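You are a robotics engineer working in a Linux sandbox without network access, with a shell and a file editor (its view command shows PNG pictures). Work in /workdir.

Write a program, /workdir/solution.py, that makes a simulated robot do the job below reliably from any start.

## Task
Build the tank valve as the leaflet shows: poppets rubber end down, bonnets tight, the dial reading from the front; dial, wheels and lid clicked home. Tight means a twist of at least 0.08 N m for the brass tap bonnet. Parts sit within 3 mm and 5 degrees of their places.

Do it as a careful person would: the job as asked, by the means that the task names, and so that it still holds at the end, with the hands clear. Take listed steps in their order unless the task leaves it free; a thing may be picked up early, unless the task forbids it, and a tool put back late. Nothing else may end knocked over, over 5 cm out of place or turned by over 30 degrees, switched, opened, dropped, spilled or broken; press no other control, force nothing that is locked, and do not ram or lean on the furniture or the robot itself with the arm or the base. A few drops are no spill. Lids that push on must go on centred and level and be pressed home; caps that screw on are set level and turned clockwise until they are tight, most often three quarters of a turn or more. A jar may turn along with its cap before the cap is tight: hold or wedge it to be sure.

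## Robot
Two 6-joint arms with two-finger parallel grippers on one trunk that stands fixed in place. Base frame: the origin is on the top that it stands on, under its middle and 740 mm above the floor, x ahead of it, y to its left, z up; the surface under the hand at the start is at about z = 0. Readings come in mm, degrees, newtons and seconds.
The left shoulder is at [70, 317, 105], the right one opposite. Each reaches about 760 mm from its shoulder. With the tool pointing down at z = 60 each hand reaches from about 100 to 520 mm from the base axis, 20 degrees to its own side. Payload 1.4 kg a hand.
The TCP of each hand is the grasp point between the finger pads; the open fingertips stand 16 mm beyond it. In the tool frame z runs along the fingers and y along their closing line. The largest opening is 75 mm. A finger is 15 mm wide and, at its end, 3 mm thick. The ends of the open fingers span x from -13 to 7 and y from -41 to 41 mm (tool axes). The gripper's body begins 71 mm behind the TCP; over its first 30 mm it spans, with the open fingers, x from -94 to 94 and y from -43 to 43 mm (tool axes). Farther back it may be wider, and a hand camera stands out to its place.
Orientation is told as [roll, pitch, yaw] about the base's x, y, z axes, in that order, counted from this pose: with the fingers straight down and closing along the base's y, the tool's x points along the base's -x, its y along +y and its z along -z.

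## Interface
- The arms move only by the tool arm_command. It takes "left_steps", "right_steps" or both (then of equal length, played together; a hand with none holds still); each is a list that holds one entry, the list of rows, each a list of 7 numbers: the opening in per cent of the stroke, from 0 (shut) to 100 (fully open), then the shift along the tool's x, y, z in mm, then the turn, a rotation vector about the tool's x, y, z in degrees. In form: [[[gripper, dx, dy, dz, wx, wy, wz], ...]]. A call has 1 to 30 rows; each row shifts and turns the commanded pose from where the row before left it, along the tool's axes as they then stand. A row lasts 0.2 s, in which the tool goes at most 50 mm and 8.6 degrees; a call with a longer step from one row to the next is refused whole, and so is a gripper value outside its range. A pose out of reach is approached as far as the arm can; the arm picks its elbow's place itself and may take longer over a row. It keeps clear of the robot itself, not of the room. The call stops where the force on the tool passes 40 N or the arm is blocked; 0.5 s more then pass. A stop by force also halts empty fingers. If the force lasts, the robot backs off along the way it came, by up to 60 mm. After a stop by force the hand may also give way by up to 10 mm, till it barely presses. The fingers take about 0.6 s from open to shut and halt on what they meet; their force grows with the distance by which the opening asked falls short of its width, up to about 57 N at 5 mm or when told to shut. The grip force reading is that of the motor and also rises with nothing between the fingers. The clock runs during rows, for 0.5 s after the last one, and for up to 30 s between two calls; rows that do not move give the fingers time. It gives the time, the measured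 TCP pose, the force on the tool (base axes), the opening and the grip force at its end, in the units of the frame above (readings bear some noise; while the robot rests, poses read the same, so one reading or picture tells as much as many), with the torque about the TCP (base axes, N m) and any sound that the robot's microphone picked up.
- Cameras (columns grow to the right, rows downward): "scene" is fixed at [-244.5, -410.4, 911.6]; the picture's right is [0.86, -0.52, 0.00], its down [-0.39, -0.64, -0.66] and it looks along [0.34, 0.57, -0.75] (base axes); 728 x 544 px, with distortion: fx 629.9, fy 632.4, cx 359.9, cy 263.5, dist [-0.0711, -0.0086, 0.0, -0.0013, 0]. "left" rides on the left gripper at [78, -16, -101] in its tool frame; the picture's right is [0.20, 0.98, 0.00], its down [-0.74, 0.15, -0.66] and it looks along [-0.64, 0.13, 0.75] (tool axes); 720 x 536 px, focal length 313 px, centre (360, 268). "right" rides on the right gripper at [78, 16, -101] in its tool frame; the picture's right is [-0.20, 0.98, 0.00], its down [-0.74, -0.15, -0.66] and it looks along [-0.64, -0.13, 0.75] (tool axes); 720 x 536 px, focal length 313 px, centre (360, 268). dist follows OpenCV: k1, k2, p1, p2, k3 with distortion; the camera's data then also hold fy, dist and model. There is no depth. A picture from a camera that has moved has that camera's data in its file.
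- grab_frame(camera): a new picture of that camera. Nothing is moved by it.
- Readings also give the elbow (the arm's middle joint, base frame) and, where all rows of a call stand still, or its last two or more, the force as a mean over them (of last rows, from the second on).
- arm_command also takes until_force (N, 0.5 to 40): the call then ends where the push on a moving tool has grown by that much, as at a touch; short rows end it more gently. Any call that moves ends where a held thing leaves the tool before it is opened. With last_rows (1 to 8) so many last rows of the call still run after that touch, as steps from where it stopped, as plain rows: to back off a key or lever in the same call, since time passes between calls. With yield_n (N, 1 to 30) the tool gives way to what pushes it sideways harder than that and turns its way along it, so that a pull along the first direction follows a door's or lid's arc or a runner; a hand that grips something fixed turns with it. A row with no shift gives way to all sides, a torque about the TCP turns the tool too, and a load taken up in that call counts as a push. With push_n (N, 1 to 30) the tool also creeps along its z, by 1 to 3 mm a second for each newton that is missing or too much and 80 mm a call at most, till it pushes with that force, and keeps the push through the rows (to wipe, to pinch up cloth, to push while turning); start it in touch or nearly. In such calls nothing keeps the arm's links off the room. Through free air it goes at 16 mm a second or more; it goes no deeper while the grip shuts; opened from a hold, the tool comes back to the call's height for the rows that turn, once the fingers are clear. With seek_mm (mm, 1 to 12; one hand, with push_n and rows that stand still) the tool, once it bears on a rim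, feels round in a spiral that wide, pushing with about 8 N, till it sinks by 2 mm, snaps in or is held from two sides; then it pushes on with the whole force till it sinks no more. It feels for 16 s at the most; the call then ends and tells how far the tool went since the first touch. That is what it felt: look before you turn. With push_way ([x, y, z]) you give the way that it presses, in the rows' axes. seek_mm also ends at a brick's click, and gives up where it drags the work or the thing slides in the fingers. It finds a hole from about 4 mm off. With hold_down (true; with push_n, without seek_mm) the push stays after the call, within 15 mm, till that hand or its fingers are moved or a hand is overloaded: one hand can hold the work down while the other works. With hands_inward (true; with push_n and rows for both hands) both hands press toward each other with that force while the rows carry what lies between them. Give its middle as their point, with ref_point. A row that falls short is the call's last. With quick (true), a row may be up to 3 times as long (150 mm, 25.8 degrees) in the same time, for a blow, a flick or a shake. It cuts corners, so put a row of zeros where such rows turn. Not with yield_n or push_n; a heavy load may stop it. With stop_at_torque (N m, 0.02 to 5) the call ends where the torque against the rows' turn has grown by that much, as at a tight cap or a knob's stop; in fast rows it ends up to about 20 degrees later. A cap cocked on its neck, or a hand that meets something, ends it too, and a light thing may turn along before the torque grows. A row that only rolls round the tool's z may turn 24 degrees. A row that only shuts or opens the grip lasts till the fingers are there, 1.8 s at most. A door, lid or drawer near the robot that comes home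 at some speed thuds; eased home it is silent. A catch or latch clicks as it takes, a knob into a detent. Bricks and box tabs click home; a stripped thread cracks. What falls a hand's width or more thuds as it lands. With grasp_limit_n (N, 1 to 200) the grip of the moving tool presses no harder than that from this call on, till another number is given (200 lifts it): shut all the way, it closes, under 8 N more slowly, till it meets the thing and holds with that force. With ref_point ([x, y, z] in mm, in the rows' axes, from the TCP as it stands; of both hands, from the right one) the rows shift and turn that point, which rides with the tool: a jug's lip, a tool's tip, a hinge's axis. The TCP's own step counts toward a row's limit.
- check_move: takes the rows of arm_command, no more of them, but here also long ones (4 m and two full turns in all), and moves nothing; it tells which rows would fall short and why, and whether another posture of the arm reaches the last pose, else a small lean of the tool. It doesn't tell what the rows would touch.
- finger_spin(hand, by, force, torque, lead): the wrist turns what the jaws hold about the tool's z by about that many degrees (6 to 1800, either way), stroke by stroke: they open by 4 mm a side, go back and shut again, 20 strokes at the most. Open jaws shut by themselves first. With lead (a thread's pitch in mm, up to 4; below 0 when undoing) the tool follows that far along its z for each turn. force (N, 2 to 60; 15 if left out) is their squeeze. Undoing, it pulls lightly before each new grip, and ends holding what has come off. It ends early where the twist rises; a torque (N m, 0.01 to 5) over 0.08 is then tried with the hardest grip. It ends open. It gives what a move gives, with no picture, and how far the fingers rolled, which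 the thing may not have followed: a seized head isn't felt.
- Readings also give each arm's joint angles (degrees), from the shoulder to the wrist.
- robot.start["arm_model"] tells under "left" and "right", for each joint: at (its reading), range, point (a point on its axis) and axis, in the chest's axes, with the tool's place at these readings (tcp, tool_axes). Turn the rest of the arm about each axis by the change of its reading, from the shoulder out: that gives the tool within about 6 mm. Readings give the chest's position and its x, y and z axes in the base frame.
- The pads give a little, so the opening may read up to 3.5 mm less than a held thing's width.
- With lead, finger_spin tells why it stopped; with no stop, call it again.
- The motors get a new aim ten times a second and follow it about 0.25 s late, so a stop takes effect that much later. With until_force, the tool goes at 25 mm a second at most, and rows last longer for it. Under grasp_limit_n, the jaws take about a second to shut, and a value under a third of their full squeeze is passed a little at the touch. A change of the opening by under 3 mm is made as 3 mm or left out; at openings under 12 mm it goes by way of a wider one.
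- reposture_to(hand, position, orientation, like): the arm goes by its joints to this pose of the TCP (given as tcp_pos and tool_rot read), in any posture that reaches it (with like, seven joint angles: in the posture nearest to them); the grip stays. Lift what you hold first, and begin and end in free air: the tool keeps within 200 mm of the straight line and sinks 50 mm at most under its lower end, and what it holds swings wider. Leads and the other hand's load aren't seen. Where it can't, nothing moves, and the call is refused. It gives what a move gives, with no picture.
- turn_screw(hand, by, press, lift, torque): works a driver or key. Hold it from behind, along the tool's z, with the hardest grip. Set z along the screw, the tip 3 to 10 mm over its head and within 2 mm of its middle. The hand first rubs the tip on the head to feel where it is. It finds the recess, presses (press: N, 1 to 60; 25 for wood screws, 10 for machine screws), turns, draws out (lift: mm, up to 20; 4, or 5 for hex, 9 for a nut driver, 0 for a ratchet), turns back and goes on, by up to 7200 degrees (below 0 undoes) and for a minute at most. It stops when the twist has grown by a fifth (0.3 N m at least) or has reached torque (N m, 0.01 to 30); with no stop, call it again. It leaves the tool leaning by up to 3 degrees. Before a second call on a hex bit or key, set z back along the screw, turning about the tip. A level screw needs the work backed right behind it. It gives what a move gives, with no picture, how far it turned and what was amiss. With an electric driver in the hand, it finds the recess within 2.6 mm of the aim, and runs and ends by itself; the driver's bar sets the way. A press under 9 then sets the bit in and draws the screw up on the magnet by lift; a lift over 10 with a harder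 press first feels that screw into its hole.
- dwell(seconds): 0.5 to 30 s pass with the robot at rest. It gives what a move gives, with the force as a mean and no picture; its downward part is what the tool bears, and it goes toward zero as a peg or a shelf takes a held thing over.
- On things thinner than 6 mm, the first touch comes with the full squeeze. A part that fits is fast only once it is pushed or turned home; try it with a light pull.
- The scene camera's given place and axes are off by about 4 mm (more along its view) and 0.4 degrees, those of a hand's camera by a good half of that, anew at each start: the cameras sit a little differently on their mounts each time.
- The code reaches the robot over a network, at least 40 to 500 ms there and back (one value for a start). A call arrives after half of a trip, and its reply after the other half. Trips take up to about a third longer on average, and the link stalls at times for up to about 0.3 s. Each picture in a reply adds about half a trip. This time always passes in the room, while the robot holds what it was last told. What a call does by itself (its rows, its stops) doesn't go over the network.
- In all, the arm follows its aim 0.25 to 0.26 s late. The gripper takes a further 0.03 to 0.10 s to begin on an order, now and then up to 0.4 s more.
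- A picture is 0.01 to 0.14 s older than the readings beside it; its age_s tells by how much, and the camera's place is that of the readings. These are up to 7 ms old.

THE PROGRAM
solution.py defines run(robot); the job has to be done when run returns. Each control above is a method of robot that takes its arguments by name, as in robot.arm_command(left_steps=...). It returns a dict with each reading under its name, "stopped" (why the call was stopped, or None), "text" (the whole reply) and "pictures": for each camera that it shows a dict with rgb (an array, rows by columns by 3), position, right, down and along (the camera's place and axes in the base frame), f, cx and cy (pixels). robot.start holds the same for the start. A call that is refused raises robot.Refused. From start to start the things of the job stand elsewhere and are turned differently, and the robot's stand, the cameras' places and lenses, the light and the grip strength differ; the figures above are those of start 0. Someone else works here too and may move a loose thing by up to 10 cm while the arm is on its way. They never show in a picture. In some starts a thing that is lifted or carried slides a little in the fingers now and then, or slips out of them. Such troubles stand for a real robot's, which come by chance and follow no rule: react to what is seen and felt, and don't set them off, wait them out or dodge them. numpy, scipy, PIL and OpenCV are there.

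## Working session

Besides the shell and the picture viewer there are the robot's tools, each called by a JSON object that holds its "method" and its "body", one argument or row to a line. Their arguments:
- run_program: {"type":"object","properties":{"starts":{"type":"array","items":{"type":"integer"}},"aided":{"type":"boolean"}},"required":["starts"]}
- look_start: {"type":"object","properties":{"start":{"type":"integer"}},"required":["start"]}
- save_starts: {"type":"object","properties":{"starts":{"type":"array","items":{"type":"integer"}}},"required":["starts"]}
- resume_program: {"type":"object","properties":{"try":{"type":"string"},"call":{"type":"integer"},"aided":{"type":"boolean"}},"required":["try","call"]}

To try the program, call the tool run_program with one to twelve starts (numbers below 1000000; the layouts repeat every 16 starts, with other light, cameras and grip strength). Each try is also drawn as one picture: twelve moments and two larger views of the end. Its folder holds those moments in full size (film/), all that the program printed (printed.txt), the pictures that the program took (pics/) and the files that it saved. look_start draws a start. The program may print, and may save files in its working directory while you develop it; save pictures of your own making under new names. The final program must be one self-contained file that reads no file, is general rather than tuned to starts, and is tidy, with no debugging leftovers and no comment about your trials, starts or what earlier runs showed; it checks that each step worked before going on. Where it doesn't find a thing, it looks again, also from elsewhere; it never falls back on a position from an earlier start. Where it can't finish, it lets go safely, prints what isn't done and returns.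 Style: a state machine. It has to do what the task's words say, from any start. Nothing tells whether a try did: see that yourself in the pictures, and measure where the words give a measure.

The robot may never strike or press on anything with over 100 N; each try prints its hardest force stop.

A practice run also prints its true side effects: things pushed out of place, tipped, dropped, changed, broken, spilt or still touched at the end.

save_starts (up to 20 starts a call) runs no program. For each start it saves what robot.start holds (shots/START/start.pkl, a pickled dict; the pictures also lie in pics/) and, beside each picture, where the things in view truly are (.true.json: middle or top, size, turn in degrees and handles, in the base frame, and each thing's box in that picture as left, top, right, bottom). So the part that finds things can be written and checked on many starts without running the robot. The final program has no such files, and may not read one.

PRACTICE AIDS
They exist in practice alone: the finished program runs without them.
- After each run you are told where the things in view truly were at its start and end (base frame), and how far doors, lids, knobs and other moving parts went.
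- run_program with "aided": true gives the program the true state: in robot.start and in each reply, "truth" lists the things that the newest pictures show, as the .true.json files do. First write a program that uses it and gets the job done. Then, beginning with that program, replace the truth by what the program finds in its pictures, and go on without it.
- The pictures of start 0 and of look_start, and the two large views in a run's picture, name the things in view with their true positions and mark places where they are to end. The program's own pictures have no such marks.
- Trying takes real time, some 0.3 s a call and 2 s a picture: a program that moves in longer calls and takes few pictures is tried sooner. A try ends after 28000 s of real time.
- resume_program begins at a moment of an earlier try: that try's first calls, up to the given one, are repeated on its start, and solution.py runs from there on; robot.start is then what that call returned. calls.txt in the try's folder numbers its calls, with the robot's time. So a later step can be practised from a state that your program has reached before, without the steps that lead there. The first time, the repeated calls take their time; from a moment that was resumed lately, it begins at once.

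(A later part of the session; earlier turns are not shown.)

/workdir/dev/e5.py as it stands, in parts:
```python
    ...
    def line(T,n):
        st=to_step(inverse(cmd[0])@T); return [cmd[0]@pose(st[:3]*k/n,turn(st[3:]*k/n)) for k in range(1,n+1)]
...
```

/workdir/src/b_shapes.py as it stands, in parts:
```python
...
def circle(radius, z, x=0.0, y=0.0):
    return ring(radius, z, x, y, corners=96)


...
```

```bash
cd /workdir && cat dev/trace.py dev/aided.py dev/lib.py dev/show.py dev/g1.py dev/build.sh; python3 dev/lay.py
```

```text
# ---- dev only: tracing ----
import pickle,time,traceback
np.set_printoptions(precision=1, suppress=True, linewidth=250)
LOGF=open('log.txt','w'); T0=time.time(); CALL=[0]; FITS=[]; TRUTH={}; LAST_TRUTH=[]
def log(*a): print('%4.0f c%-3d'%(time.time()-T0,CALL[0]),*a,file=LOGF,flush=True)
KINDS={'tap poppet':POPPET,'brass tap bonnet':BONNET,'gauge magnet rotor':ROTOR,'level dial':DIAL,'red hand wheel':RED_WHEEL,'green hand wheel':GREEN_WHEEL,'yellow valve housing':HOUSING,'vent hose stub':STUB,'clear housing lid':LID,'small drilled block':BLOCK,'tank valve leaflet':LEAFLET}
def thing_of(t):
    k=KINDS[t['name']]; base=flat(*t['centre'][:2],t['foot_top_z'][0],t['yaw']+{DIAL:90,RED_WHEEL:15,GREEN_WHEEL:15,HOUSING:90,LEAFLET:90}.get(k,0))
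    if t['tilt']>45: base=base@k.tumbles[0]
    return Thing(k,base,k is LEAFLET)
def take_truth(r):
    if r.get('truth') is not None:
        LAST_TRUTH[:]=r['truth']
        for t in r['truth']:
            same=[k for k in TRUTH if k[0]==t['name']]
            near=[k for k in same if norm(np.array(k[1])-t['centre'])<15]
            if not near and len(same)>=(2 if KINDS.get(t['name']) in(POPPET,BONNET,STUB) else 1): near=[min(same,key=lambda k:norm(np.array(k[1])-t['centre']))]
            for k in near: del TRUTH[k]
            TRUTH[t['name'],tuple(t['centre'])]=t
def spy(robot):
    take_truth(robot.start)
    for name in ('arm_command','grab_frame','finger_spin','dwell'):
        def wrapped(f=getattr(robot,name),name=name,**kw):
            CALL[0]+=1
            try: r=f(**kw)
            except Exception as e: log('   REFUSED',name,e); raise
            take_truth(r)
            extra=[l for l in r.get('text','').split('\n') if not l.startswith(('left_','right_','clock','chest','left joints','right joints'))]
            if name!='grab_frame':
                h='left' if 'left_steps' in kw or kw.get('hand')=='left' else 'right'
                o={k:v for k,v in kw.items() if 'steps' not in k and k!='push_way'}
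                log('     ',name[:3],h[0],len(kw.get(h+'_steps',[[]])[0]),o or '','t%.0f'%r['clock'],'tcp',r[h+'_tcp_pos'],'F',r[h+'_contact_force'],'w',r[h+'_grip_width'],*[e[:330].replace('; the commanded pose now lies on the row\'s line, as far along as the tool got','') for e in extra])
            return r
        setattr(robot,name,wrapped)
def wrap_method(cls,name,after):
    f=getattr(cls,name)
    def g(self,*a,**k):
        r=f(self,*a,**k); after(self,r,*a,**k); return r
    setattr(cls,name,g)
LAGS=[]
_send=Arm.send
def send(self,readings,**o):
    before=self.joints; prev=solve_joints(self.side,([self.aim]+list(readings))[-2])[0]; r=_send(self,readings,**o); c=solve_joints(self.side,readings[-1])[0]
    LAGS.append(dict(h=self.name,before=before,prev=prev,cmd=c,q=self.joints,stopped=r,o=o,load=self.load and self.load.thing.kind.name,call=CALL[0],n=len(readings)))
    if not r: log('           lag mm',(self.reading-readings[-1])[:3,3],'joints',np.array2string(self.joints-c,precision=2),'moved',np.array2string(c-before,precision=2))
    return r
Arm.send=send
def _look(self,v): v.call=CALL[0]; v.h=self.name; v.width=self.width; v.mount=self.mount; v.truth=list(LAST_TRUTH)
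wrap_method(Arm,'look',_look)
def report(tag,thing,view,fit,start=None):
    c=carry(fit.pose,thing.kind.shape.middle)
    T=[t for t in view.truth if KINDS.get(t['name']) is thing.kind]; t=min(T,key=lambda t:norm(c-t['centre']),default=None)
    log('  ',tag,thing.kind.name,'q%.2f'%fit.quality,fit.points,'at',c,'tilt %.1f yaw %.1f'%(angle_between(fit.pose[:3,2],UP),yaw_of(fit.pose)),*(['TRUE',t['centre'],t['tilt'],t['yaw']] if t else []))
    FITS.append(dict(call=view.call,h=view.h,tag=tag,kind=thing.kind.name,pose=fit.pose,camera=view.camera,q=fit.quality,width=view.width,mount=view.mount,screens=None))
wrap_method(Eyes,'refind',lambda s,r,thing,view,reach: report('refind',thing,view,r))
def _load(s,r,arm,view): report('load',arm.load.thing,view,r); log('      in hand',to_step(arm.load.pose@arm.load.grip.tool),'lag',to_step(inverse(arm.aim)@arm.reading))
wrap_method(Eyes,'check_load',_load)
def _base(s,r,view): b=s.bench.base(s.steps[0]); report('base',b,view,r); log('      base off',to_step(flat(0,0,-75)@inverse(b.pose)@r.pose@flat(0,0,75)))
wrap_method(Job,'see_base',_base)
def _fr(s,r,thing,views,*a):
    if len(views)>1: report('two',thing,views[-1],r)
wrap_method(Eyes,'fit_resting',_fr)
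def _plan(s,m,step,things):
    if m: log('MOVE',step.title,m.arm.name,'cost %.1f'%m.cost,'from',m.thing.middle,'tilt %.0f/%.0f'%tuple(angle_between((p@m.grip.tool)[:3,2],-UP) for p in(m.thing.pose,m.goal)),'w',m.grip.width,'bite',m.grip.bite,'final' if m.final else 'RELAY %s'%m.goal[:3,3])
wrap_method(Planner,'plan',_plan)
Job.note=lambda s,*a: log('  NOTE',*[round(x,2) if isinstance(x,float) else x for x in a])
for _n in State.__members__:
    if hasattr(Job,_n.lower()):
        def _w(self,*a,f=getattr(Job,_n.lower()),n=_n):
            log(n); return f(self,*a)
        setattr(Job,_n.lower(),_w)
def run(robot):
    spy(robot); job=Job(robot)
    try: job.run()
    except Exception: log(traceback.format_exc()); print('CRASH',traceback.format_exc()[-600:])
    finally: pickle.dump(dict(fits=FITS,lags=LAGS,things=[(t.kind.name,t.pose,t.seated) for t in job.bench.things]),open('fits.pkl','wb'))


# ---- dev only: aided survey, go on after setbacks ----
def _survey(self):
    b=self.bench
    for t in TRUTH.values():
        if 'leaf' not in t['name']: b.things.append(thing_of(t))
    b.ground=[t.pose[:2,3] for t in b.things]; b.unseen_height=45
    log('things',[(t.kind.name,t.middle) for t in b.things]); return State.PLAN
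Job.survey=_survey
def _setback(self,trouble):
    log('SETBACK',trouble); print('setback',trouble)
    self.n=getattr(self,'n',0)+1
    if self.n>4 or not self.move: return State.END
    arm=self.move.arm
    if arm.load and arm.width>1: return State.END
    arm.load=None
    arm.set_fingers(max(arm.width+10,30)); arm.glide(raised(arm.tool,20))
    th=self.move.thing
    if th.seated: self.steps.pop(0); return State.PLAN
    T=[t for t in TRUTH.values() if KINDS[t['name']] is th.kind and t['centre'][2]<45]
    if T: th.pose=thing_of(min(T,key=lambda t:norm(th.middle-t['centre']))).pose
    return State.PLAN
Job.setback=_setback
"""loads src/*.py into this namespace + dev helpers"""
import glob,json,pickle,os,sys,time
for _f in sorted(glob.glob('/workdir/src/*.py')):
    exec(compile(open(_f).read(),_f,'exec'))
np.set_printoptions(precision=2, suppress=True, linewidth=220)
def loadpic(f):
    d=json.load(open(f[:-4]+'.json')); d['rgb']=cv2.imread(f)[...,::-1].copy(); return d
def overlay(view,items,crop=None,sc=3,gamma=0.8,pad=12,size=None):
    """items: (shape, placed in camera frame[, colour])"""
    outs=[view.outline(it[0],it[1],gap=4/sc)[1] for it in items]
    if crop is None:
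        a=np.vstack(outs)
        if len(a)==0: a=np.array([[360,200.]])
        crop=np.r_[np.maximum(a.min(0)-pad,0),np.minimum(a.max(0)+pad,view.rgb.shape[1::-1])].astype(int)
    crop=np.array(crop)
    if size: sc=size/max(crop[2]-crop[0],crop[3]-crop[1])
    im=cv2.resize(view.rgb[crop[1]:crop[3],crop[0]:crop[2],::-1],None,fx=sc,fy=sc,interpolation=cv2.INTER_CUBIC if sc>=1 else cv2.INTER_AREA)
    im=(255*(im/255.)**gamma).astype(np.uint8)
    for it,px in zip(items,outs):
        for u in (px-crop[:2]+.5)*sc-.5:
            x,y=int(round(u[0])),int(round(u[1]))
            if 0<=x<im.shape[1] and 0<=y<im.shape[0]: im[y,x]=it[2] if len(it)>2 else (255,255,0)
    return im
def montage(ims,cols,out,labels=None):
    H=max(i.shape[0] for i in ims);W=max(i.shape[1] for i in ims)
    M=np.zeros(((len(ims)+cols-1)//cols*H,cols*W,3),np.uint8)
    for k,i in enumerate(ims):
        M[k//cols*H:k//cols*H+i.shape[0],k%cols*W:k%cols*W+i.shape[1]]=i
        if labels: cv2.putText(M,str(labels[k]),(k%cols*W+2,k//cols*H+12),0,0.42,(0,255,255),1)
    cv2.imwrite(out,M)
def truth(st):
    T={}
    for f in glob.glob(f'/workdir/shots/{st}/pics/*.true.json'):
        for t in json.load(open(f))['things']: T[t['name'],tuple(t['centre'])]=t
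    return list(T.values())
def mkview(d):
    v=View(dict(rgb=d['rgb'],f=313,cx=360,cy=268,right=[1,0,0],down=[0,1,0],along=[0,0,1],position=[0,0,0]))
    v.camera=d['camera']; v.joints=d['joints']; v.hand=[(gripper_shape(round(d['width'])),inverse(d['mount']),1.5)]; v.tag=d['tag']; v.h=d['h']
    return v
def cropat(v,p,rmm,size=260,g=0.7):
    c=v.project(np.array([p],float))[0]; r=rmm*313/norm(v.camera[:3,3]-p)
    M=np.array([[-2*r/size,0,c[0]+r],[0,-2*r/size,c[1]+r]])
    im=cv2.warpAffine(v.rgb[...,::-1],M,(size,size),flags=cv2.INTER_CUBIC|cv2.WARP_INVERSE_MAP)
    return (255*(im/255.)**g).astype(np.uint8)
class FakeRobot:
    def __init__(s,st): s.start=pickle.load(open(f'/workdir/shots/{st}/start.pkl','rb'))
def recal(path,st,log=False):
    """redo the calibration of a data.pkl; returns data with new cameras"""
    D=pickle.load(open(path,'rb')); r=FakeRobot(st%16); arms=[Arm(r,'left'),Arm(r,'right')]; valve=Thing(VALVE,D['valve']); cal=Calibration(arms,valve)
    for a in arms: a.sightings=list(D['cal'][a.name][1]); a.tcp_seen=D['cal'][a.name][2]
    t=time.time(); cal.errors=least_squares(cal.misses,cal.errors,loss='soft_l1',f_scale=2,x_scale=cal.SPREAD,ftol=1e-3).x; m=cal.misses(cal.errors)
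    if log: print('cal %.2fs'%(time.time()-t),'cost',(m**2).sum().round(),len(m)-len(cal.errors),cal.errors.round(2))
    for d in D['views']:
        a=arms[d['h']=='right']; d['camera']=a.frames(d['joints'])[-1][0]@a.mount; d['mount']=a.mount
    D['valve']=valve.pose; D['arms']=arms
    return D
KINDS={'tap poppet':POPPET,'brass tap bonnet':BONNET,'gauge magnet rotor':ROTOR,'level dial':DIAL,'red hand wheel':RED_WHEEL,'green hand wheel':GREEN_WHEEL,'yellow valve housing':HOUSING,'vent hose stub':STUB,'clear housing lid':LID,'small drilled block':BLOCK,'tank valve leaflet':LEAFLET}
def thing_of(t):
    k=KINDS[t['name']]; base=flat(*t['centre'][:2],t['foot_top_z'][0],t['yaw']+{DIAL:90,RED_WHEEL:15,GREEN_WHEEL:15,HOUSING:90,LEAFLET:90}.get(k,0))
    if t['tilt']>45: base=base@k.tumbles[0]
    return Thing(k,base,k is LEAFLET)
def picfiles(d):
    calls=[int(l.split()[0]) for l in open(d+'/calls.txt') if 'grab_frame' in l]
    fs=sorted((f for f in glob.glob(d+'/pics/*.png') if not os.path.basename(f).startswith('000')),key=lambda f:int(os.path.basename(f).split('_')[0]))
    if len(calls)!=len(fs): print('pics',len(fs),'calls',len(calls))
    return dict(zip(calls,fs))
def logged_view(d,call):
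    x=[x for x in pickle.load(open(d+'/fits.pkl','rb'))['fits'] if x['call']==call][0]
    v=View(loadpic(picfiles(d)[call])); v.camera=x['camera']; v.hand=[(gripper_shape(round(x['width'])),inverse(x['mount']),1.5)]
    return v
class NoBench: things=[]
"""show.py run_dir [calls or a-b ...] : overlay the logged fits on the pictures"""
from lib import *
d=sys.argv[1]; F=pickle.load(open(d+'/fits.pkl','rb'))['fits']
want=set(); size=int(os.environ.get('SZ',370)); R=os.environ.get('R')
for a in sys.argv[2:]:
    a=a.split('-'); want|=set(range(int(a[0]),int(a[-1])+1))
K={k.name:k for k in list(KINDS.values())+[VALVE]}; ims=[];labs=[]
for c,f in picfiles(d).items():
    if c not in want: continue
    v=View(loadpic(f)); fs=[x for x in F if x['call']==c]
    if fs: v.hand=[(gripper_shape(round(fs[0]['width'])),inverse(fs[0]['mount']),1.5)]
    items=[(K[x['kind']].shape,inverse(x['camera'])@x['pose'],(0,255,255) if x['tag']=='base' else (255,255,0)) for x in fs if not(os.environ.get('NOBASE') and x['tag']=='base')]
    main=[x for x in fs if x['tag']!='base']
    if main:
        p=carry(inverse(main[0]['camera'])@main[0]['pose'],K[main[0]['kind']].shape.middle); u=v.pixels(p); r=(float(R) if R else K[main[0]['kind']].shape.radius*1.1+22)*313/norm(p)
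    else: u=np.array([360,200.]); r=float(R)*2 if R else 130
    crop=np.r_[np.clip(u-r,0,(700,516)),np.clip(u+r,20,(720,536))].astype(int)
    if os.environ.get('RAW'): items=[]
    ims.append(overlay(v,items,crop,size=size,gamma=.7)[::-1,::-1]); labs.append(f'{c} '+' '.join(f"{x['tag']} {x['q']:.2f}" for x in fs))
montage(ims,min(len(ims),1500//size),'v/a.png',labs)
from lib import *
from multiprocessing import Pool
def setup(st):
    r=FakeRobot(st); arms=[Arm(r,'left'),Arm(r,'right')]; b=Bench(arms)
    for a in arms: a.joints=PARKED.copy(); a.sightings=[0]*7
    v=View(r.start['pictures']['scene']); f=find_valve(v)
    V={0:(315,240),1:(320,-305),2:(315,-106),3:(315,-107),4:(315,-100),5:(315,-298),6:(315,-214),7:(315,-184),8:(315,-7),9:(315,0),10:(502,-83),11:(315,-12),12:(315,-101),13:(315,-15),14:(315,-206),15:(315,-103)}
    b.valve=Thing(VALVE,flat(*f.pose[:2,3],0,yaw_of(f.pose)) if f.quality>0.58 else flat(*V[st],0,90*(st==10)),True)
    b.things=[b.valve]+[thing_of(t) for t in truth(st)]
    b.ground=[t.pose[:2,3] for t in b.things]; b.unseen_height=45
    return b
def go(st):
    b=setup(st); P=Planner(b); out=[f'== {st} valve {to_step(b.valve.pose)}']
    for step in LEAFLET_STEPS:
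        for k in range(3):
            th=b.find(step.kind)
            if not th: out.append(f'  {step.title}: none'); break
            t=time.time(); m=P.plan(step,th)
            if m is None:
                out.append(f'  {step.title}: NO PLAN {[to_step(x.pose) for x in th]}'); th[0].pose=step.seat(b.base(step).pose,step.home,step.yaws[0]); th[0].seated=True; break
            tp=m.thing.pose@m.grip.tool; tq=m.goal@m.grip.tool
            out.append(f'  {step.title:16s} {m.arm.name:5s} cost {m.cost:5.1f} from {m.thing.pose[:2,3].round()} tilt {angle_between(tp[:3,2],-UP):.0f}/{angle_between(tq[:3,2],-UP):.0f} bite {m.grip.bite} {"" if m.final else "RELAY "+str(m.goal[:3,3].round())} {time.time()-t:.1f}s')
            m.thing.pose=m.goal
            if m.final: m.thing.seated=True; m.thing.pose=step.seat(b.base(step).pose,step.home,step.yaws[0]); break
    return '\n'.join(out)
if __name__=='__main__':
    with Pool(2) as p:
        for o in p.imap(go,[int(a) for a in sys.argv[1:]] or range(16)): print(o)
#!/bin/bash
# build.sh [extra dev files]  -> solution.py
cd /workdir; cat src/*.py "$@" > solution.py; python3 -m py_compile solution.py && wc -l solution.py
0 bon(268,510,y38,T90) bon(217,573,y-135,T90) LID(426,495,y-82) rot(340,667) grn(89,641) dial(302,571,y-82) red(478,231) blk(162,434,y-73) pop(156,453,z24) pop(168,415,z24) stub(245,59,y179) stub(126,-158,y-62) HOUS(380,0,y-169)
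1 bon(275,-43) bon(188,34,y152,T90) LID(520,37,y-76) rot(323,-50) grn(382,188) dial(358,63,y-79) red(406,-183) blk(186,-106,y-94) tank valve leaflet(596,-353) pop(187,-86,z24) stub(374,-459,y172) stub(199,-747,y72) HOUS(135,-530,y45)
2 bon(319,83) bon(154,176) LID(455,144,y33) rot(362,300) grn(278,326) dial(318,187,y148) red(455,4) blk(129,-14,y-77) tank valve leaflet(578,-278) pop(125,6,z24) pop(171,-82,z14) stub(236,-237,y119) stub(350,-483,y30) HOUS(378,-347,y87)
3 bon(328,185) LID(446,119,y174) rot(414,0) grn(50,98) red(129,-86) blk(179,60,y-76) tank valve leaflet(653,-135) pop(174,80,z24) pop(192,-69,z14) stub(406,-459,y43) stub(125,-496,y-94) HOUS(425,-323,y-149)
4 bon(162,96) bon(311,212,y-179,T90) LID(593,174,y-88) rot(416,47) grn(169,227) dial(410,297,y-120) red(219,57) blk(359,126,y-69) tank valve leaflet(667,-224) pop(352,145,z24) pop(366,108,z24) stub(143,-159,y24) stub(276,-590,y37) HOUS(429,-302,y-80)
5 bon(166,28,y174,T90) bon(262,18) LID(457,-83,y179) rot(356,123) grn(467,64) dial(255,75,y20) red(262,-166) blk(287,-75,y-54) tank valve leaflet(660,-353) pop(276,-59,z24) pop(357,-152,z14) stub(402,-553,y-39) stub(499,-360,y6) HOUS(150,-520,y-148)
6 bon(294,15) bon(266,176,y154,T90) LID(556,137,y-109) rot(289,95) grn(203,80) dial(402,35,y-96) red(507,-83) blk(166,-82,y-96) tank valve leaflet(537,-414) pop(168,-63,z24) pop(281,-34,z14) stub(303,-653,y57) stub(243,-303,y-65) HOUS(107,-619,y-116)
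7 bon(137,181) bon(232,254,y93,T90) LID(572,192,y107) rot(457,-43) grn(449,63) dial(347,326,y34) red(260,147) blk(377,105,y-99) tank valve leaflet(655,-268) pop(380,125,z24) stub(400,-236,y120) HOUS(313,-405,y-169)
8 bon(172,406,y-15,T90) LID(519,334,y18) rot(447,79) grn(463,196) dial(382,410,y67) red(160,91) blk(315,192,y-58) tank valve leaflet(662,-111) pop(304,209,z24) stub(294,-362,y-177) stub(158,-210,y-14) HOUS(422,-243,y71)
9 bon(145,234) bon(236,252,y120,T90) LID(532,373,y88) rot(318,450) grn(462,39) dial(331,318,y-119) red(137,1) blk(379,160,y-65) tank valve leaflet(633,-27) pop(371,178,z24) pop(171,82,z14) stub(386,-262,y85) stub(421,-388,y95) HOUS(259,-244,y-160)
10 bon(221,-121) bon(121,-170,y-95,T90) LID(221,137,y46) rot(254,-361) grn(313,-101) dial(109,-92,y-1) red(318,-23) blk(390,-294,y-28) tank valve leaflet(595,227) pop(372,-285,z24) pop(408,-304,z24) stub(615,-125,y-141) stub(750,-116,y-120) HOUS(753,14,y-171)
11 bon(220,304,y159,T90) LID(460,208,y76) rot(273,406) grn(427,380) dial(336,251,y-99) red(184,-82) blk(155,150,y-78) tank valve leaflet(608,-154) pop(151,169,z24) pop(151,38,z14) stub(431,-361,y116) stub(84,-142,y-46) HOUS(295,-298,y22)
12 bon(159,81,y-100,T90) bon(374,174,y-1,T90) LID(566,54,y89) rot(529,166) grn(220,345) red(174,-34) blk(250,75,y-116) tank valve leaflet(578,-294) pop(258,93,z24) pop(241,57,z24) stub(317,-473,y-67) stub(148,-333,y-160) HOUS(295,-315,y166)
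13 bon(180,197) bon(160,357,y24,T90) LID(481,376,y107) rot(97,68) grn(461,48) dial(219,416,y135) red(460,-96) blk(348,179,y-76) tank valve leaflet(617,-28) pop(343,198,z24) pop(195,52,z14) stub(414,-225,y-68) stub(465,-409,y-30) HOUS(275,-241,y-123)
14 bon(173,106) bon(380,244,y87,T90) LID(480,112,y-64) rot(336,-13) grn(149,-208) dial(265,206,y-152) red(341,-84) blk(118,-27,y-119) tank valve leaflet(624,-258) pop(128,-10,z24) pop(109,-45,z24) stub(409,-454,y54) stub(267,-313,y66) HOUS(83,-614,y24)
15 bon(287,78,y119,T90) bon(273,192,y91,T90) LID(508,160,y144) rot(352,215) grn(198,205) dial(437,302,y-114) red(145,-133) blk(170,43,y-70) tank valve leaflet(642,-175) pop(163,62,z24) pop(245,32,z14) stub(131,-465,y-7) stub(464,-98,y-26) HOUS(352,-361,y-18)
```

View /workdir/start0/pics/000_scene.png

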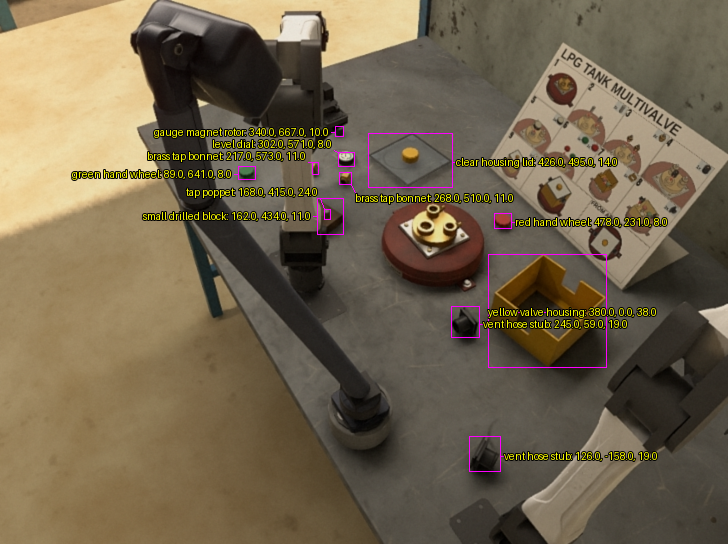

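```bash
cd /workdir && ls runs runs/012* && ls runs/012_start4 2>/dev/null | head; for d in runs/012*; do echo $d; grep -v "lag mm" $d/log.txt | cut -c1-230 | sed -n 1,400p | tail -n 130; done | head -n 170
```

```text
runs:
002_start10
004_start4
005_start4
006_start8
007_start13
007_start8
007_start9
008_start0
008_start8
009_start8
010_start4
010_start9
011_start4
011_start9
012_start4
012_start9

runs/012_start4:
calls.txt
film
film.png
fits.pkl
log.txt
pics
printed.txt
solution.py

runs/012_start9:
calls.txt
film
film.png
fits.pkl
log.txt
pics
printed.txt
solution.py
calls.txt
film
film.png
fits.pkl
log.txt
pics
printed.txt
solution.py
runs/012_start4
 261 c138 PLAN
 262 c138 MOVE rotor right cost 5.1 from [416.   47.   10.5] tilt 15/15 w 20 bite 1 final
 262 c138 APPROACH
 263 c139       arm l 4  t492 tcp [288.7, 297.7, 435.6] F [0.0, 0.0, 0.3] w 34.3
 264 c140       arm r 11  t495 tcp [410.8, 45.8, 75.6] F [-1.2, -1.4, -1.0] w 41.6
 264 c141    refind rotor q0.85 132 at [417.9  47.   10.2] tilt 0.1 yaw -100.0 TRUE [416.0, 47.0, 10.0] 0 -100.0
 264 c141 GRASP
 265 c142       arm r 2  t496 tcp [411.5, 45.6, 54.0] F [0.9, 1.1, 0.9] w 41.6
 265 c143       arm r 5 {'until_force': 12} t498 tcp [414.1, 46.6, 30.2] F [2.2, 2.3, 0.0] w 41.6
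 266 c144    two rotor q0.62 302 at [418.4  46.6  11.5] tilt 0.2 yaw -100.0 TRUE [416.0, 47.0, 10.0] 0 -100.0
 266 c145       arm r 1  t498 tcp [414.3, 46.0, 29.8] F [1.7, 1.8, 0.4] w 41.6
 267 c146       arm r 3 {'grasp_limit_n': 20} t501 tcp [414.7, 45.2, 30.7] F [-0.5, -0.2, 0.1] w 19.0
 269 c147       arm r 5  t503 tcp [414.0, 45.2, 77.0] F [1.9, 0.5, 0.2] w 19.0
 269 c148    load rotor q0.78 100 at [417.6  46.8  58.4] tilt 1.9 yaw -99.6 TRUE [416.0, 47.0, 56.0] 0 -100.0
 269 c148       in hand [-1.1  0.5 -1.1 -0.1  2.   0.1] lag [-0.1  0.8 -1.3 -0.1 -0.1 -0.2]
 269 c148 CARRY
 270 c149       arm l 4  t505 tcp [288.7, 297.7, 435.6] F [0.5, 0.0, 0.0] w 34.3
 272 c150       arm r 16  t509 tcp [296.0, -99.0, 132.0] F [1.5, 0.4, 0.1] w 19.0
 272 c150 INSERT
 273 c151    load rotor q0.82 99 at [293.5 -99.4 112.9] tilt 1.4 yaw -29.9 TRUE [292.0, -99.0, 113.0] 1 -30.0
 273 c151       in hand [-1.5  0.5 -0.9 -0.2  2.9  0.1] lag [-0.4  0.1  0.6 -0.   0.5 -0.1]
 273 c151    base valve q0.75 923 at [ 316.6 -100.1   39.8] tilt 0.3 yaw -0.0
 273 c151       base off [ 0.8 -0.4  0.5  0.3 -0.1 -0.1]
 273 c152       arm r 1  t510 tcp [296.1, -100.3, 131.3] F [0.7, 0.3, 1.0] w 19.0
 274 c153       arm r 5 {'until_force': 12} t511 tcp [296.5, -101.1, 108.2] F [0.0, -0.6, 0.2] w 19.0
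 275 c154    load rotor q0.78 99 at [ 294.  -101.4   89.2] tilt 1.2 yaw -30.0 TRUE [293.0, -101.0, 89.0] 3 -30.0
 275 c154       in hand [-1.7  0.5 -1.  -0.2  3.9  0.1] lag [ 0.2  0.7 -1.4  0.1  0.3 -0. ]
 275 c154    base valve q0.77 906 at [ 316.1 -100.1   39.5] tilt 0.3 yaw 0.0
 275 c154       base off [ 0.3 -0.3  0.2  0.3 -0.1 -0. ]
 276 c155       arm r 1  t512 tcp [296.3, -101.0, 108.4] F [0.6, 0.0, -0.4] w 19.0
 276 c156       arm r 1 {'until_force': 12} t514 tcp [296.9, -102.4, 105.2] F [0.5, 0.3, -0.6] w 19.0
 278 c157       arm r 6 {'until_force': 8} t516 tcp [297.2, -100.6, 95.5] F [-2.1, -0.6, -0.3] w 19.0
 278 c157   NOTE depth -7.1 wanted -8.0
 278 c158       arm r 3  t517 tcp [296.7, -100.6, 95.4] F [0.7, -0.2, -0.2] w 28.9
 279 c159       arm r 5  t519 tcp [297.1, -101.9, 133.5] F [-1.6, 0.7, -0.9] w 28.9
 279 c159 CHECK
 280 c160    base valve q0.78 925 at [ 316.1 -100.4   39.8] tilt 0.2 yaw -0.1
 280 c160       base off [ 0.4 -0.6  0.4  0.2 -0.1 -0.1]
 280 c160   NOTE check rotor 0.0 [0. 0. 0. 0. 0. 0.]
 280 c160 PLAN
 280 c160 MOVE dial left cost 4.1 from [410.  297.    7.5] tilt 15/15 w 36 bite 4 final
 280 c160 APPROACH
 281 c161       arm r 18  t524 tcp [286.8, -301.3, 431.3] F [0.0, -0.5, -0.3] w 28.9
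 283 c162       arm l 17  t528 tcp [410.8, 303.4, 69.6] F [-1.5, -0.1, 0.3] w 58.5
 283 c163    refind dial q0.99 160 at [409.7 296.9   7.8] tilt 0.2 yaw -29.5 TRUE [410.0, 297.0, 8.0] 0 -120.0
 283 c163 GRASP
 284 c164       arm l 2  t529 tcp [410.9, 304.3, 51.6] F [0.2, 0.1, -0.3] w 58.5
 284 c165       arm l 5 {'until_force': 12} t530 tcp [411.3, 304.7, 25.8] F [-0.2, -0.4, 0.1] w 58.5
 285 c166    two dial q0.91 353 at [409.9 296.5   6.9] tilt 0.2 yaw -30.0 TRUE [410.0, 297.0, 8.0] 0 -120.0
 285 c167       arm l 1  t531 tcp [411.4, 304.9, 25.1] F [0.1, 0.3, 0.3] w 58.5
 286 c168       arm l 3 {'grasp_limit_n': 30.0} t534 tcp [411.2, 304.5, 24.2] F [0.1, -0.9, 0.2] w 34.3
 287 c169       arm l 5  t535 tcp [415.5, 307.3, 72.1] F [0.1, -0.4, -0.7] w 34.3
 287 c170    load dial q0.97 141 at [417.5 299.2  54.8] tilt 1.4 yaw -32.3 TRUE [417.0, 300.0, 55.0] 1 -122.0
 287 c170       in hand [-2.3 -0.1  5.3  0.5 -0.7  1.6] lag [ 1.8  4.4 -3.6 -0.   0.9  0.4]
 287 c170 CARRY
 290 c171       arm l 17  t540 tcp [287.9, -89.3, 128.7] F [-0.8, 2.2, -1.1] w 34.3
 290 c171 INSERT
 290 c172    load dial q0.91 143 at [293.6 -96.9 108.5] tilt 0.8 yaw -0.0 TRUE [292.0, -97.0, 109.0] 0 -90.0
 290 c172       in hand [-2.1 -0.2  4.9  0.3 -0.7  1.1] lag [ 2.8  1.7  2.6 -0.4  0.6  0.6]
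 291 c172    base valve q0.84 884 at [316.8 -99.1  39.1] tilt 0.1 yaw 0.2
 291 c172       base off [ 1.1  0.8 -0.2  0.1 -0.   0.2]
 291 c173       arm l 2  t541 tcp [288.9, -88.7, 125.9] F [-0.3, 0.1, 0.6] w 34.3
 292 c174       arm l 5 {'until_force': 12} t543 tcp [288.6, -87.9, 108.7] F [-2.1, 3.5, 0.0] w 34.3 stopped in row 5 (left hand): the force on the tool changed by as much as was asked
 293 c175    load dial q0.93 144 at [294.2 -95.3  88.9] tilt 2.7 yaw -0.0 TRUE [293.0, -96.0, 89.0] 4 -90.0
 293 c175       in hand [-1.3 -0.2  4.5  0.7 -4.1  1. ] lag [0. 0. 0. 0. 0. 0.]
 293 c175    base valve q0.87 909 at [316.4 -99.2  39.1] tilt 0.2 yaw 0.2
 293 c175       base off [ 0.7  0.6 -0.2  0.2 -0.   0.2]
 294 c176       arm l 2  t544 tcp [290.3, -93.1, 109.6] F [-1.7, 2.3, -0.8] w 34.3
 295 c177       arm l 2 {'until_force': 12} t545 tcp [288.8, -93.1, 103.0] F [-0.3, -0.3, 2.3] w 34.3
 295 c178       arm l 7 {'until_force': 8} t546 tcp [289.5, -93.2, 102.9] F [-1.6, 2.1, -0.2] w 34.3 stopped in row 4 (left hand): the force on the tool changed by as much as was asked
 295 c178   NOTE depth 2.47 wanted -5.0
 305 c179       arm l 3 {'push_n': 12, 'seek_mm': 4} t564 tcp [289.5, -93.0, 101.3] F [-1.6, 2.0, 6.8] w 34.3 the left tool went since the first touch: [-0.1, 0.0, -0.4]
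 306 c180       arm l 3 {'until_force': np.float64(3.4)} t565 tcp [288.0, -93.6, 102.7] F [1.1, -0.4, 3.3] w 34.3 stopped in row 3 (left hand): the force on the tool changed by as much as was asked
 306 c180   NOTE depth after seek 2.27
 307 c181       arm l 4 {'until_force': 8} t566 tcp [287.8, -93.5, 102.5] F [0.0, 2.1, -0.1] w 34.3 stopped in row 4 (left hand): the force on the tool changed by as much as was asked
 309 c182       arm l 17 {'until_force': 30} t570 tcp [286.6, -93.7, 98.6] F [-0.7, 2.3, 12.0] w 34.3 heard: snap stopped in row 14 (left hand): the force on the tool changed by as much as was asked
 309 c182   NOTE depth after push -1.77
 309 c183       arm l 3  t571 tcp [286.9, -91.4, 91.3] F [-0.2, 0.7, 0.6] w 45.5
 309 c184       arm l 4  t572 tcp [287.6, -90.4, 119.5] F [1.0, -2.0, 1.0] w 45.5
 309 c184 CHECK
 310 c185    base valve q0.84 900 at [316.1 -99.8  40. ] tilt 0.1 yaw 0.1
 310 c185       base off [ 0.3  0.1  0.7  0.  -0.1  0. ]
 310 c185   NOTE check dial 0.98 [-0.2  0.1  6.3  0.2  0.4 -0.8]
 310 c185 PLAN
 311 c185 MOVE red wheel right cost 1.4 from [219.  57.   8.] tilt 8/8 w 33 bite 4 final
 311 c185 APPROACH
 313 c186       arm l 16  t578 tcp [287.2, 291.8, 428.5] F [-0.3, 0.3, 1.3] w 45.5
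 313 c186 SETBACK the left arm did not arrive (None)
 313 c187       arm r 3  t579 tcp [287.2, -302.9, 432.8] F [-0.8, 0.1, 0.7] w 39.0
 313 c188       arm r 2  t580 tcp [289.9, -306.6, 455.2] F [0.1, -0.1, -0.6] w 39.0
 313 c188 PLAN
 314 c188 MOVE red wheel right cost 1.4 from [219.  57.   8.] tilt 8/8 w 33 bite 4 final
 314 c188 APPROACH
 315 c189       arm l 4  t582 tcp [287.1, 291.7, 428.3] F [-0.9, 1.1, 0.8] w 45.5
 315 c189 SETBACK the left arm did not arrive (None)
 315 c190       arm r 3  t584 tcp [290.1, -306.8, 453.9] F [0.5, 0.2, 1.0] w 48.9
 315 c190 Traceback (most recent call last):
  File "solution.py", line 1420, in run
    state = getattr(self, state.name.lower())()
  File "solution.py", line 1691, in _w
    log(n); return f(self,*a)
                   ~^^^^^^^^^
  File "solution.py", line 1490, in approach
    self.go(arm, raised(thing.pose @ grip.tool, LIFT))
    ~~~~~~~^^^^^^^^^^^^^^^^^^^^^^^^^^^^^^^^^^^^^^^^^^^
  File "solution.py", line 1435, in go
    self.park(other)
    ~~~~~~~~~^^^^^^^
  File "solution.py", line 1429, in park
    self.bench.travel(arm, PARKED)
    ~~~~~~~~~~~~~~~~~^^^^^^^^^^^^^
  File "solution.py", line 1105, in travel
    raise Setback(f"the {arm.name} arm did not arrive ({stopped})")
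<run_path>.Setback: the left arm did not arrive (None)

During handling of the above exception, another exception occurred:

Traceback (most recent call last):
  File "solution.py", line 1695, in run
    try: job.run()
         ~~~~~~~^^
  File "solution.py", line 1422, in run
    state = self.setback(trouble)
  File "solution.py", line 1715, in _setback
    arm.set_fingers(max(arm.width+10,30)); arm.glide(raised(arm.tool,20))
                                           ~~~~~~~~~^^^^^^^^^^^^^^^^^^^^^
  File "solution.py", line 916, in glide
    raise Setback(f"the {self.name} arm cannot reach that pose")
<run_path>.Setback: the right arm cannot reach that pose

runs/012_start9
   0 c0   FIND_VALVE
   2 c2         arm l 11  t4 tcp [285.9, 299.0, 430.2] F [0.0, -0.1, 0.8] w 74.9
   3 c4         arm r 11  t8 tcp [284.8, -299.9, 431.0] F [-0.8, 0.8, 1.7] w 74.9
  10 c5   CALIBRATE
  12 c6         arm l 13  t17 tcp [310.4, 47.1, 179.5] F [1.1, -0.3, 0.1] w 74.9
  14 c8         arm l 12  t21 tcp [237.7, 82.7, 172.0] F [0.4, 0.0, 0.6] w 74.9
  17 c10        arm l 25  t28 tcp [257.5, 100.4, 173.2] F [0.6, 0.2, 0.1] w 74.9
  19 c12        arm l 9  t32 tcp [216.2, 41.9, 174.3] F [0.2, 0.7, -0.4] w 74.9
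  21 c14        arm l 19  t38 tcp [273.3, -14.4, 144.4] F [0.4, -0.4, -0.1] w 74.9
  24 c16        arm l 12  t42 tcp [338.1, 34.5, 166.8] F [-1.1, 1.3, 0.1] w 74.9
  25 c18        arm l 7  t45 tcp [288.1, 104.9, 186.3] F [0.9, -0.4, 0.3] w 74.9
  27 c20        arm l 15  t50 tcp [284.6, 299.9, 431.3] F [0.1, 1.0, 0.2] w 74.9
  28 c21        arm r 12  t53 tcp [307.4, -129.3, 178.0] F [0.2, 0.1, 0.6] w 74.9
  32 c23        arm r 23  t61 tcp [259.0, 60.8, 170.4] F [0.6, -1.7, -0.7] w 74.9
  35 c25        arm r 8  t64 tcp [282.5, -38.8, 188.0] F [1.0, 1.3, 0.6] w 74.9
  38 c27        arm r 30  t73 tcp [219.7, -121.5, 162.7] F [-0.3, 1.0, 0.6] w 74.9
  40 c29        arm r 9  t76 tcp [194.9, -36.1, 207.2] F [-0.5, 0.3, -1.6] w 74.9
  42 c31        arm r 9  t80 tcp [275.4, 25.7, 153.1] F [-1.3, -2.3, -1.2] w 74.9
  45 c33        arm r 14  t84 tcp [255.8, 8.1, 176.9] F [-0.3, -0.7, -0.6] w 74.9
  47 c35        arm r 14  t89 tcp [284.9, -299.8, 430.6] F [-0.1, 0.4, -1.3] w 74.9
  47 c35  things [('valve', array([315.7,  -0.3,  39.4])), ('leaflet', array([644.2, -18.8, 132.5])), ('drilled block', array([379., 160.,  11.])), ('poppet', array([371. , 178. ,  24.1])), ('poppet', array([171. ,  82. ,  14.1]))
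  47 c35  PLAN
  49 c35  MOVE left poppet right cost 4.0 from [171.   82.   14.1] tilt 0/0 w 12 bite 4 final
  49 c35  APPROACH
  52 c36        arm r 18  t95 tcp [156.8, 104.2, 91.9] F [-0.4, -1.0, 0.5] w 34.3
  53 c37     refind poppet q0.78 135 at [171.5  84.1  14.2] tilt 0.1 yaw 175.0 TRUE [171.0, 82.0, 14.0] 0 175.0
  53 c37  GRASP
  53 c38        arm r 2  t97 tcp [156.6, 106.2, 72.7] F [-0.7, -0.2, 1.0] w 34.3
  54 c39        arm r 5 {'until_force': 12} t99 tcp [156.2, 107.2, 47.8] F [0.1, -0.7, -0.3] w 34.3
  54 c40     two poppet q0.76 309 at [171.   84.1  14.5] tilt 0.1 yaw 175.0 TRUE [171.0, 82.0, 14.0] 0 175.0
  55 c41        arm r 1  t101 tcp [155.7, 107.1, 48.2] F [0.8, 0.3, 1.3] w 34.3
  56 c42        arm r 3 {'grasp_limit_n': 20} t104 tcp [155.5, 107.0, 47.5] F [1.1, -0.6, -0.1] w 10.9
  57 c43        arm r 5  t106 tcp [157.0, 106.4, 90.5] F [-0.1, -0.7, -0.8] w 10.9
  57 c44     load poppet q0.87 78 at [172.2  84.2  57.3] tilt 0.4 yaw 174.9 TRUE [171.0, 83.0, 57.0] 1 175.0
  57 c44        in hand [-0.1  0.   0.6  0.3 -0.1  0.1] lag [-0.6  0.4  1.9  0.1  0.   0.1]
  57 c44  CARRY
  59 c45        arm r 8  t110 tcp [321.6, 44.9, 143.9] F [-1.8, -1.8, -1.4] w 10.9
  59 c45  INSERT
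```

```bash
cd /workdir && cat > dev/lag2.py <<'E'
from lib import *
L=[]
for d in sys.argv[1:]:
    L+=pickle.load(open(d+'/fits.pkl','rb'))['lags']
L=[l for l in L if not l['stopped'] and not l['o'].get('push_n') and not l['o'].get('grasp_limit_n')]
W=1500;H=500
im=np.full((2*H,W,3),255,np.uint8)
for j in range(6):
    ox,oy=(j%3)*500,(j//3)*500
    cv2.line(im,(ox+250,oy),(ox+250,oy+500),(200,200,200));cv2.line(im,(ox,oy+250),(ox+500,oy+250),(200,200,200))
    for k in(-.4,-.2,.2,.4): cv2.line(im,(ox,int(oy+250-k*400)),(ox+500,int(oy+250-k*400)),(235,235,235))
    for l in L:
        mv=(l['cmd']-l['before'])[j]; lag=(l['q']-l['cmd'])[j]
        x=np.arcsinh(mv/0.2)*36
        cv2.circle(im,(int(ox+250+x),int(oy+250-np.clip(lag,-.6,.6)*400)),2,(255,0,0) if l['h']=='left' else (0,0,255),-1)
    cv2.putText(im,f'J{j}',(ox+5,oy+20),0,.6,(0,0,0))
cv2.imwrite('v/a.png',im)
E
OMP_NUM_THREADS=1 python3 dev/lag2.py runs/012_start4 runs/012_start9
```

```text
(no output)
```

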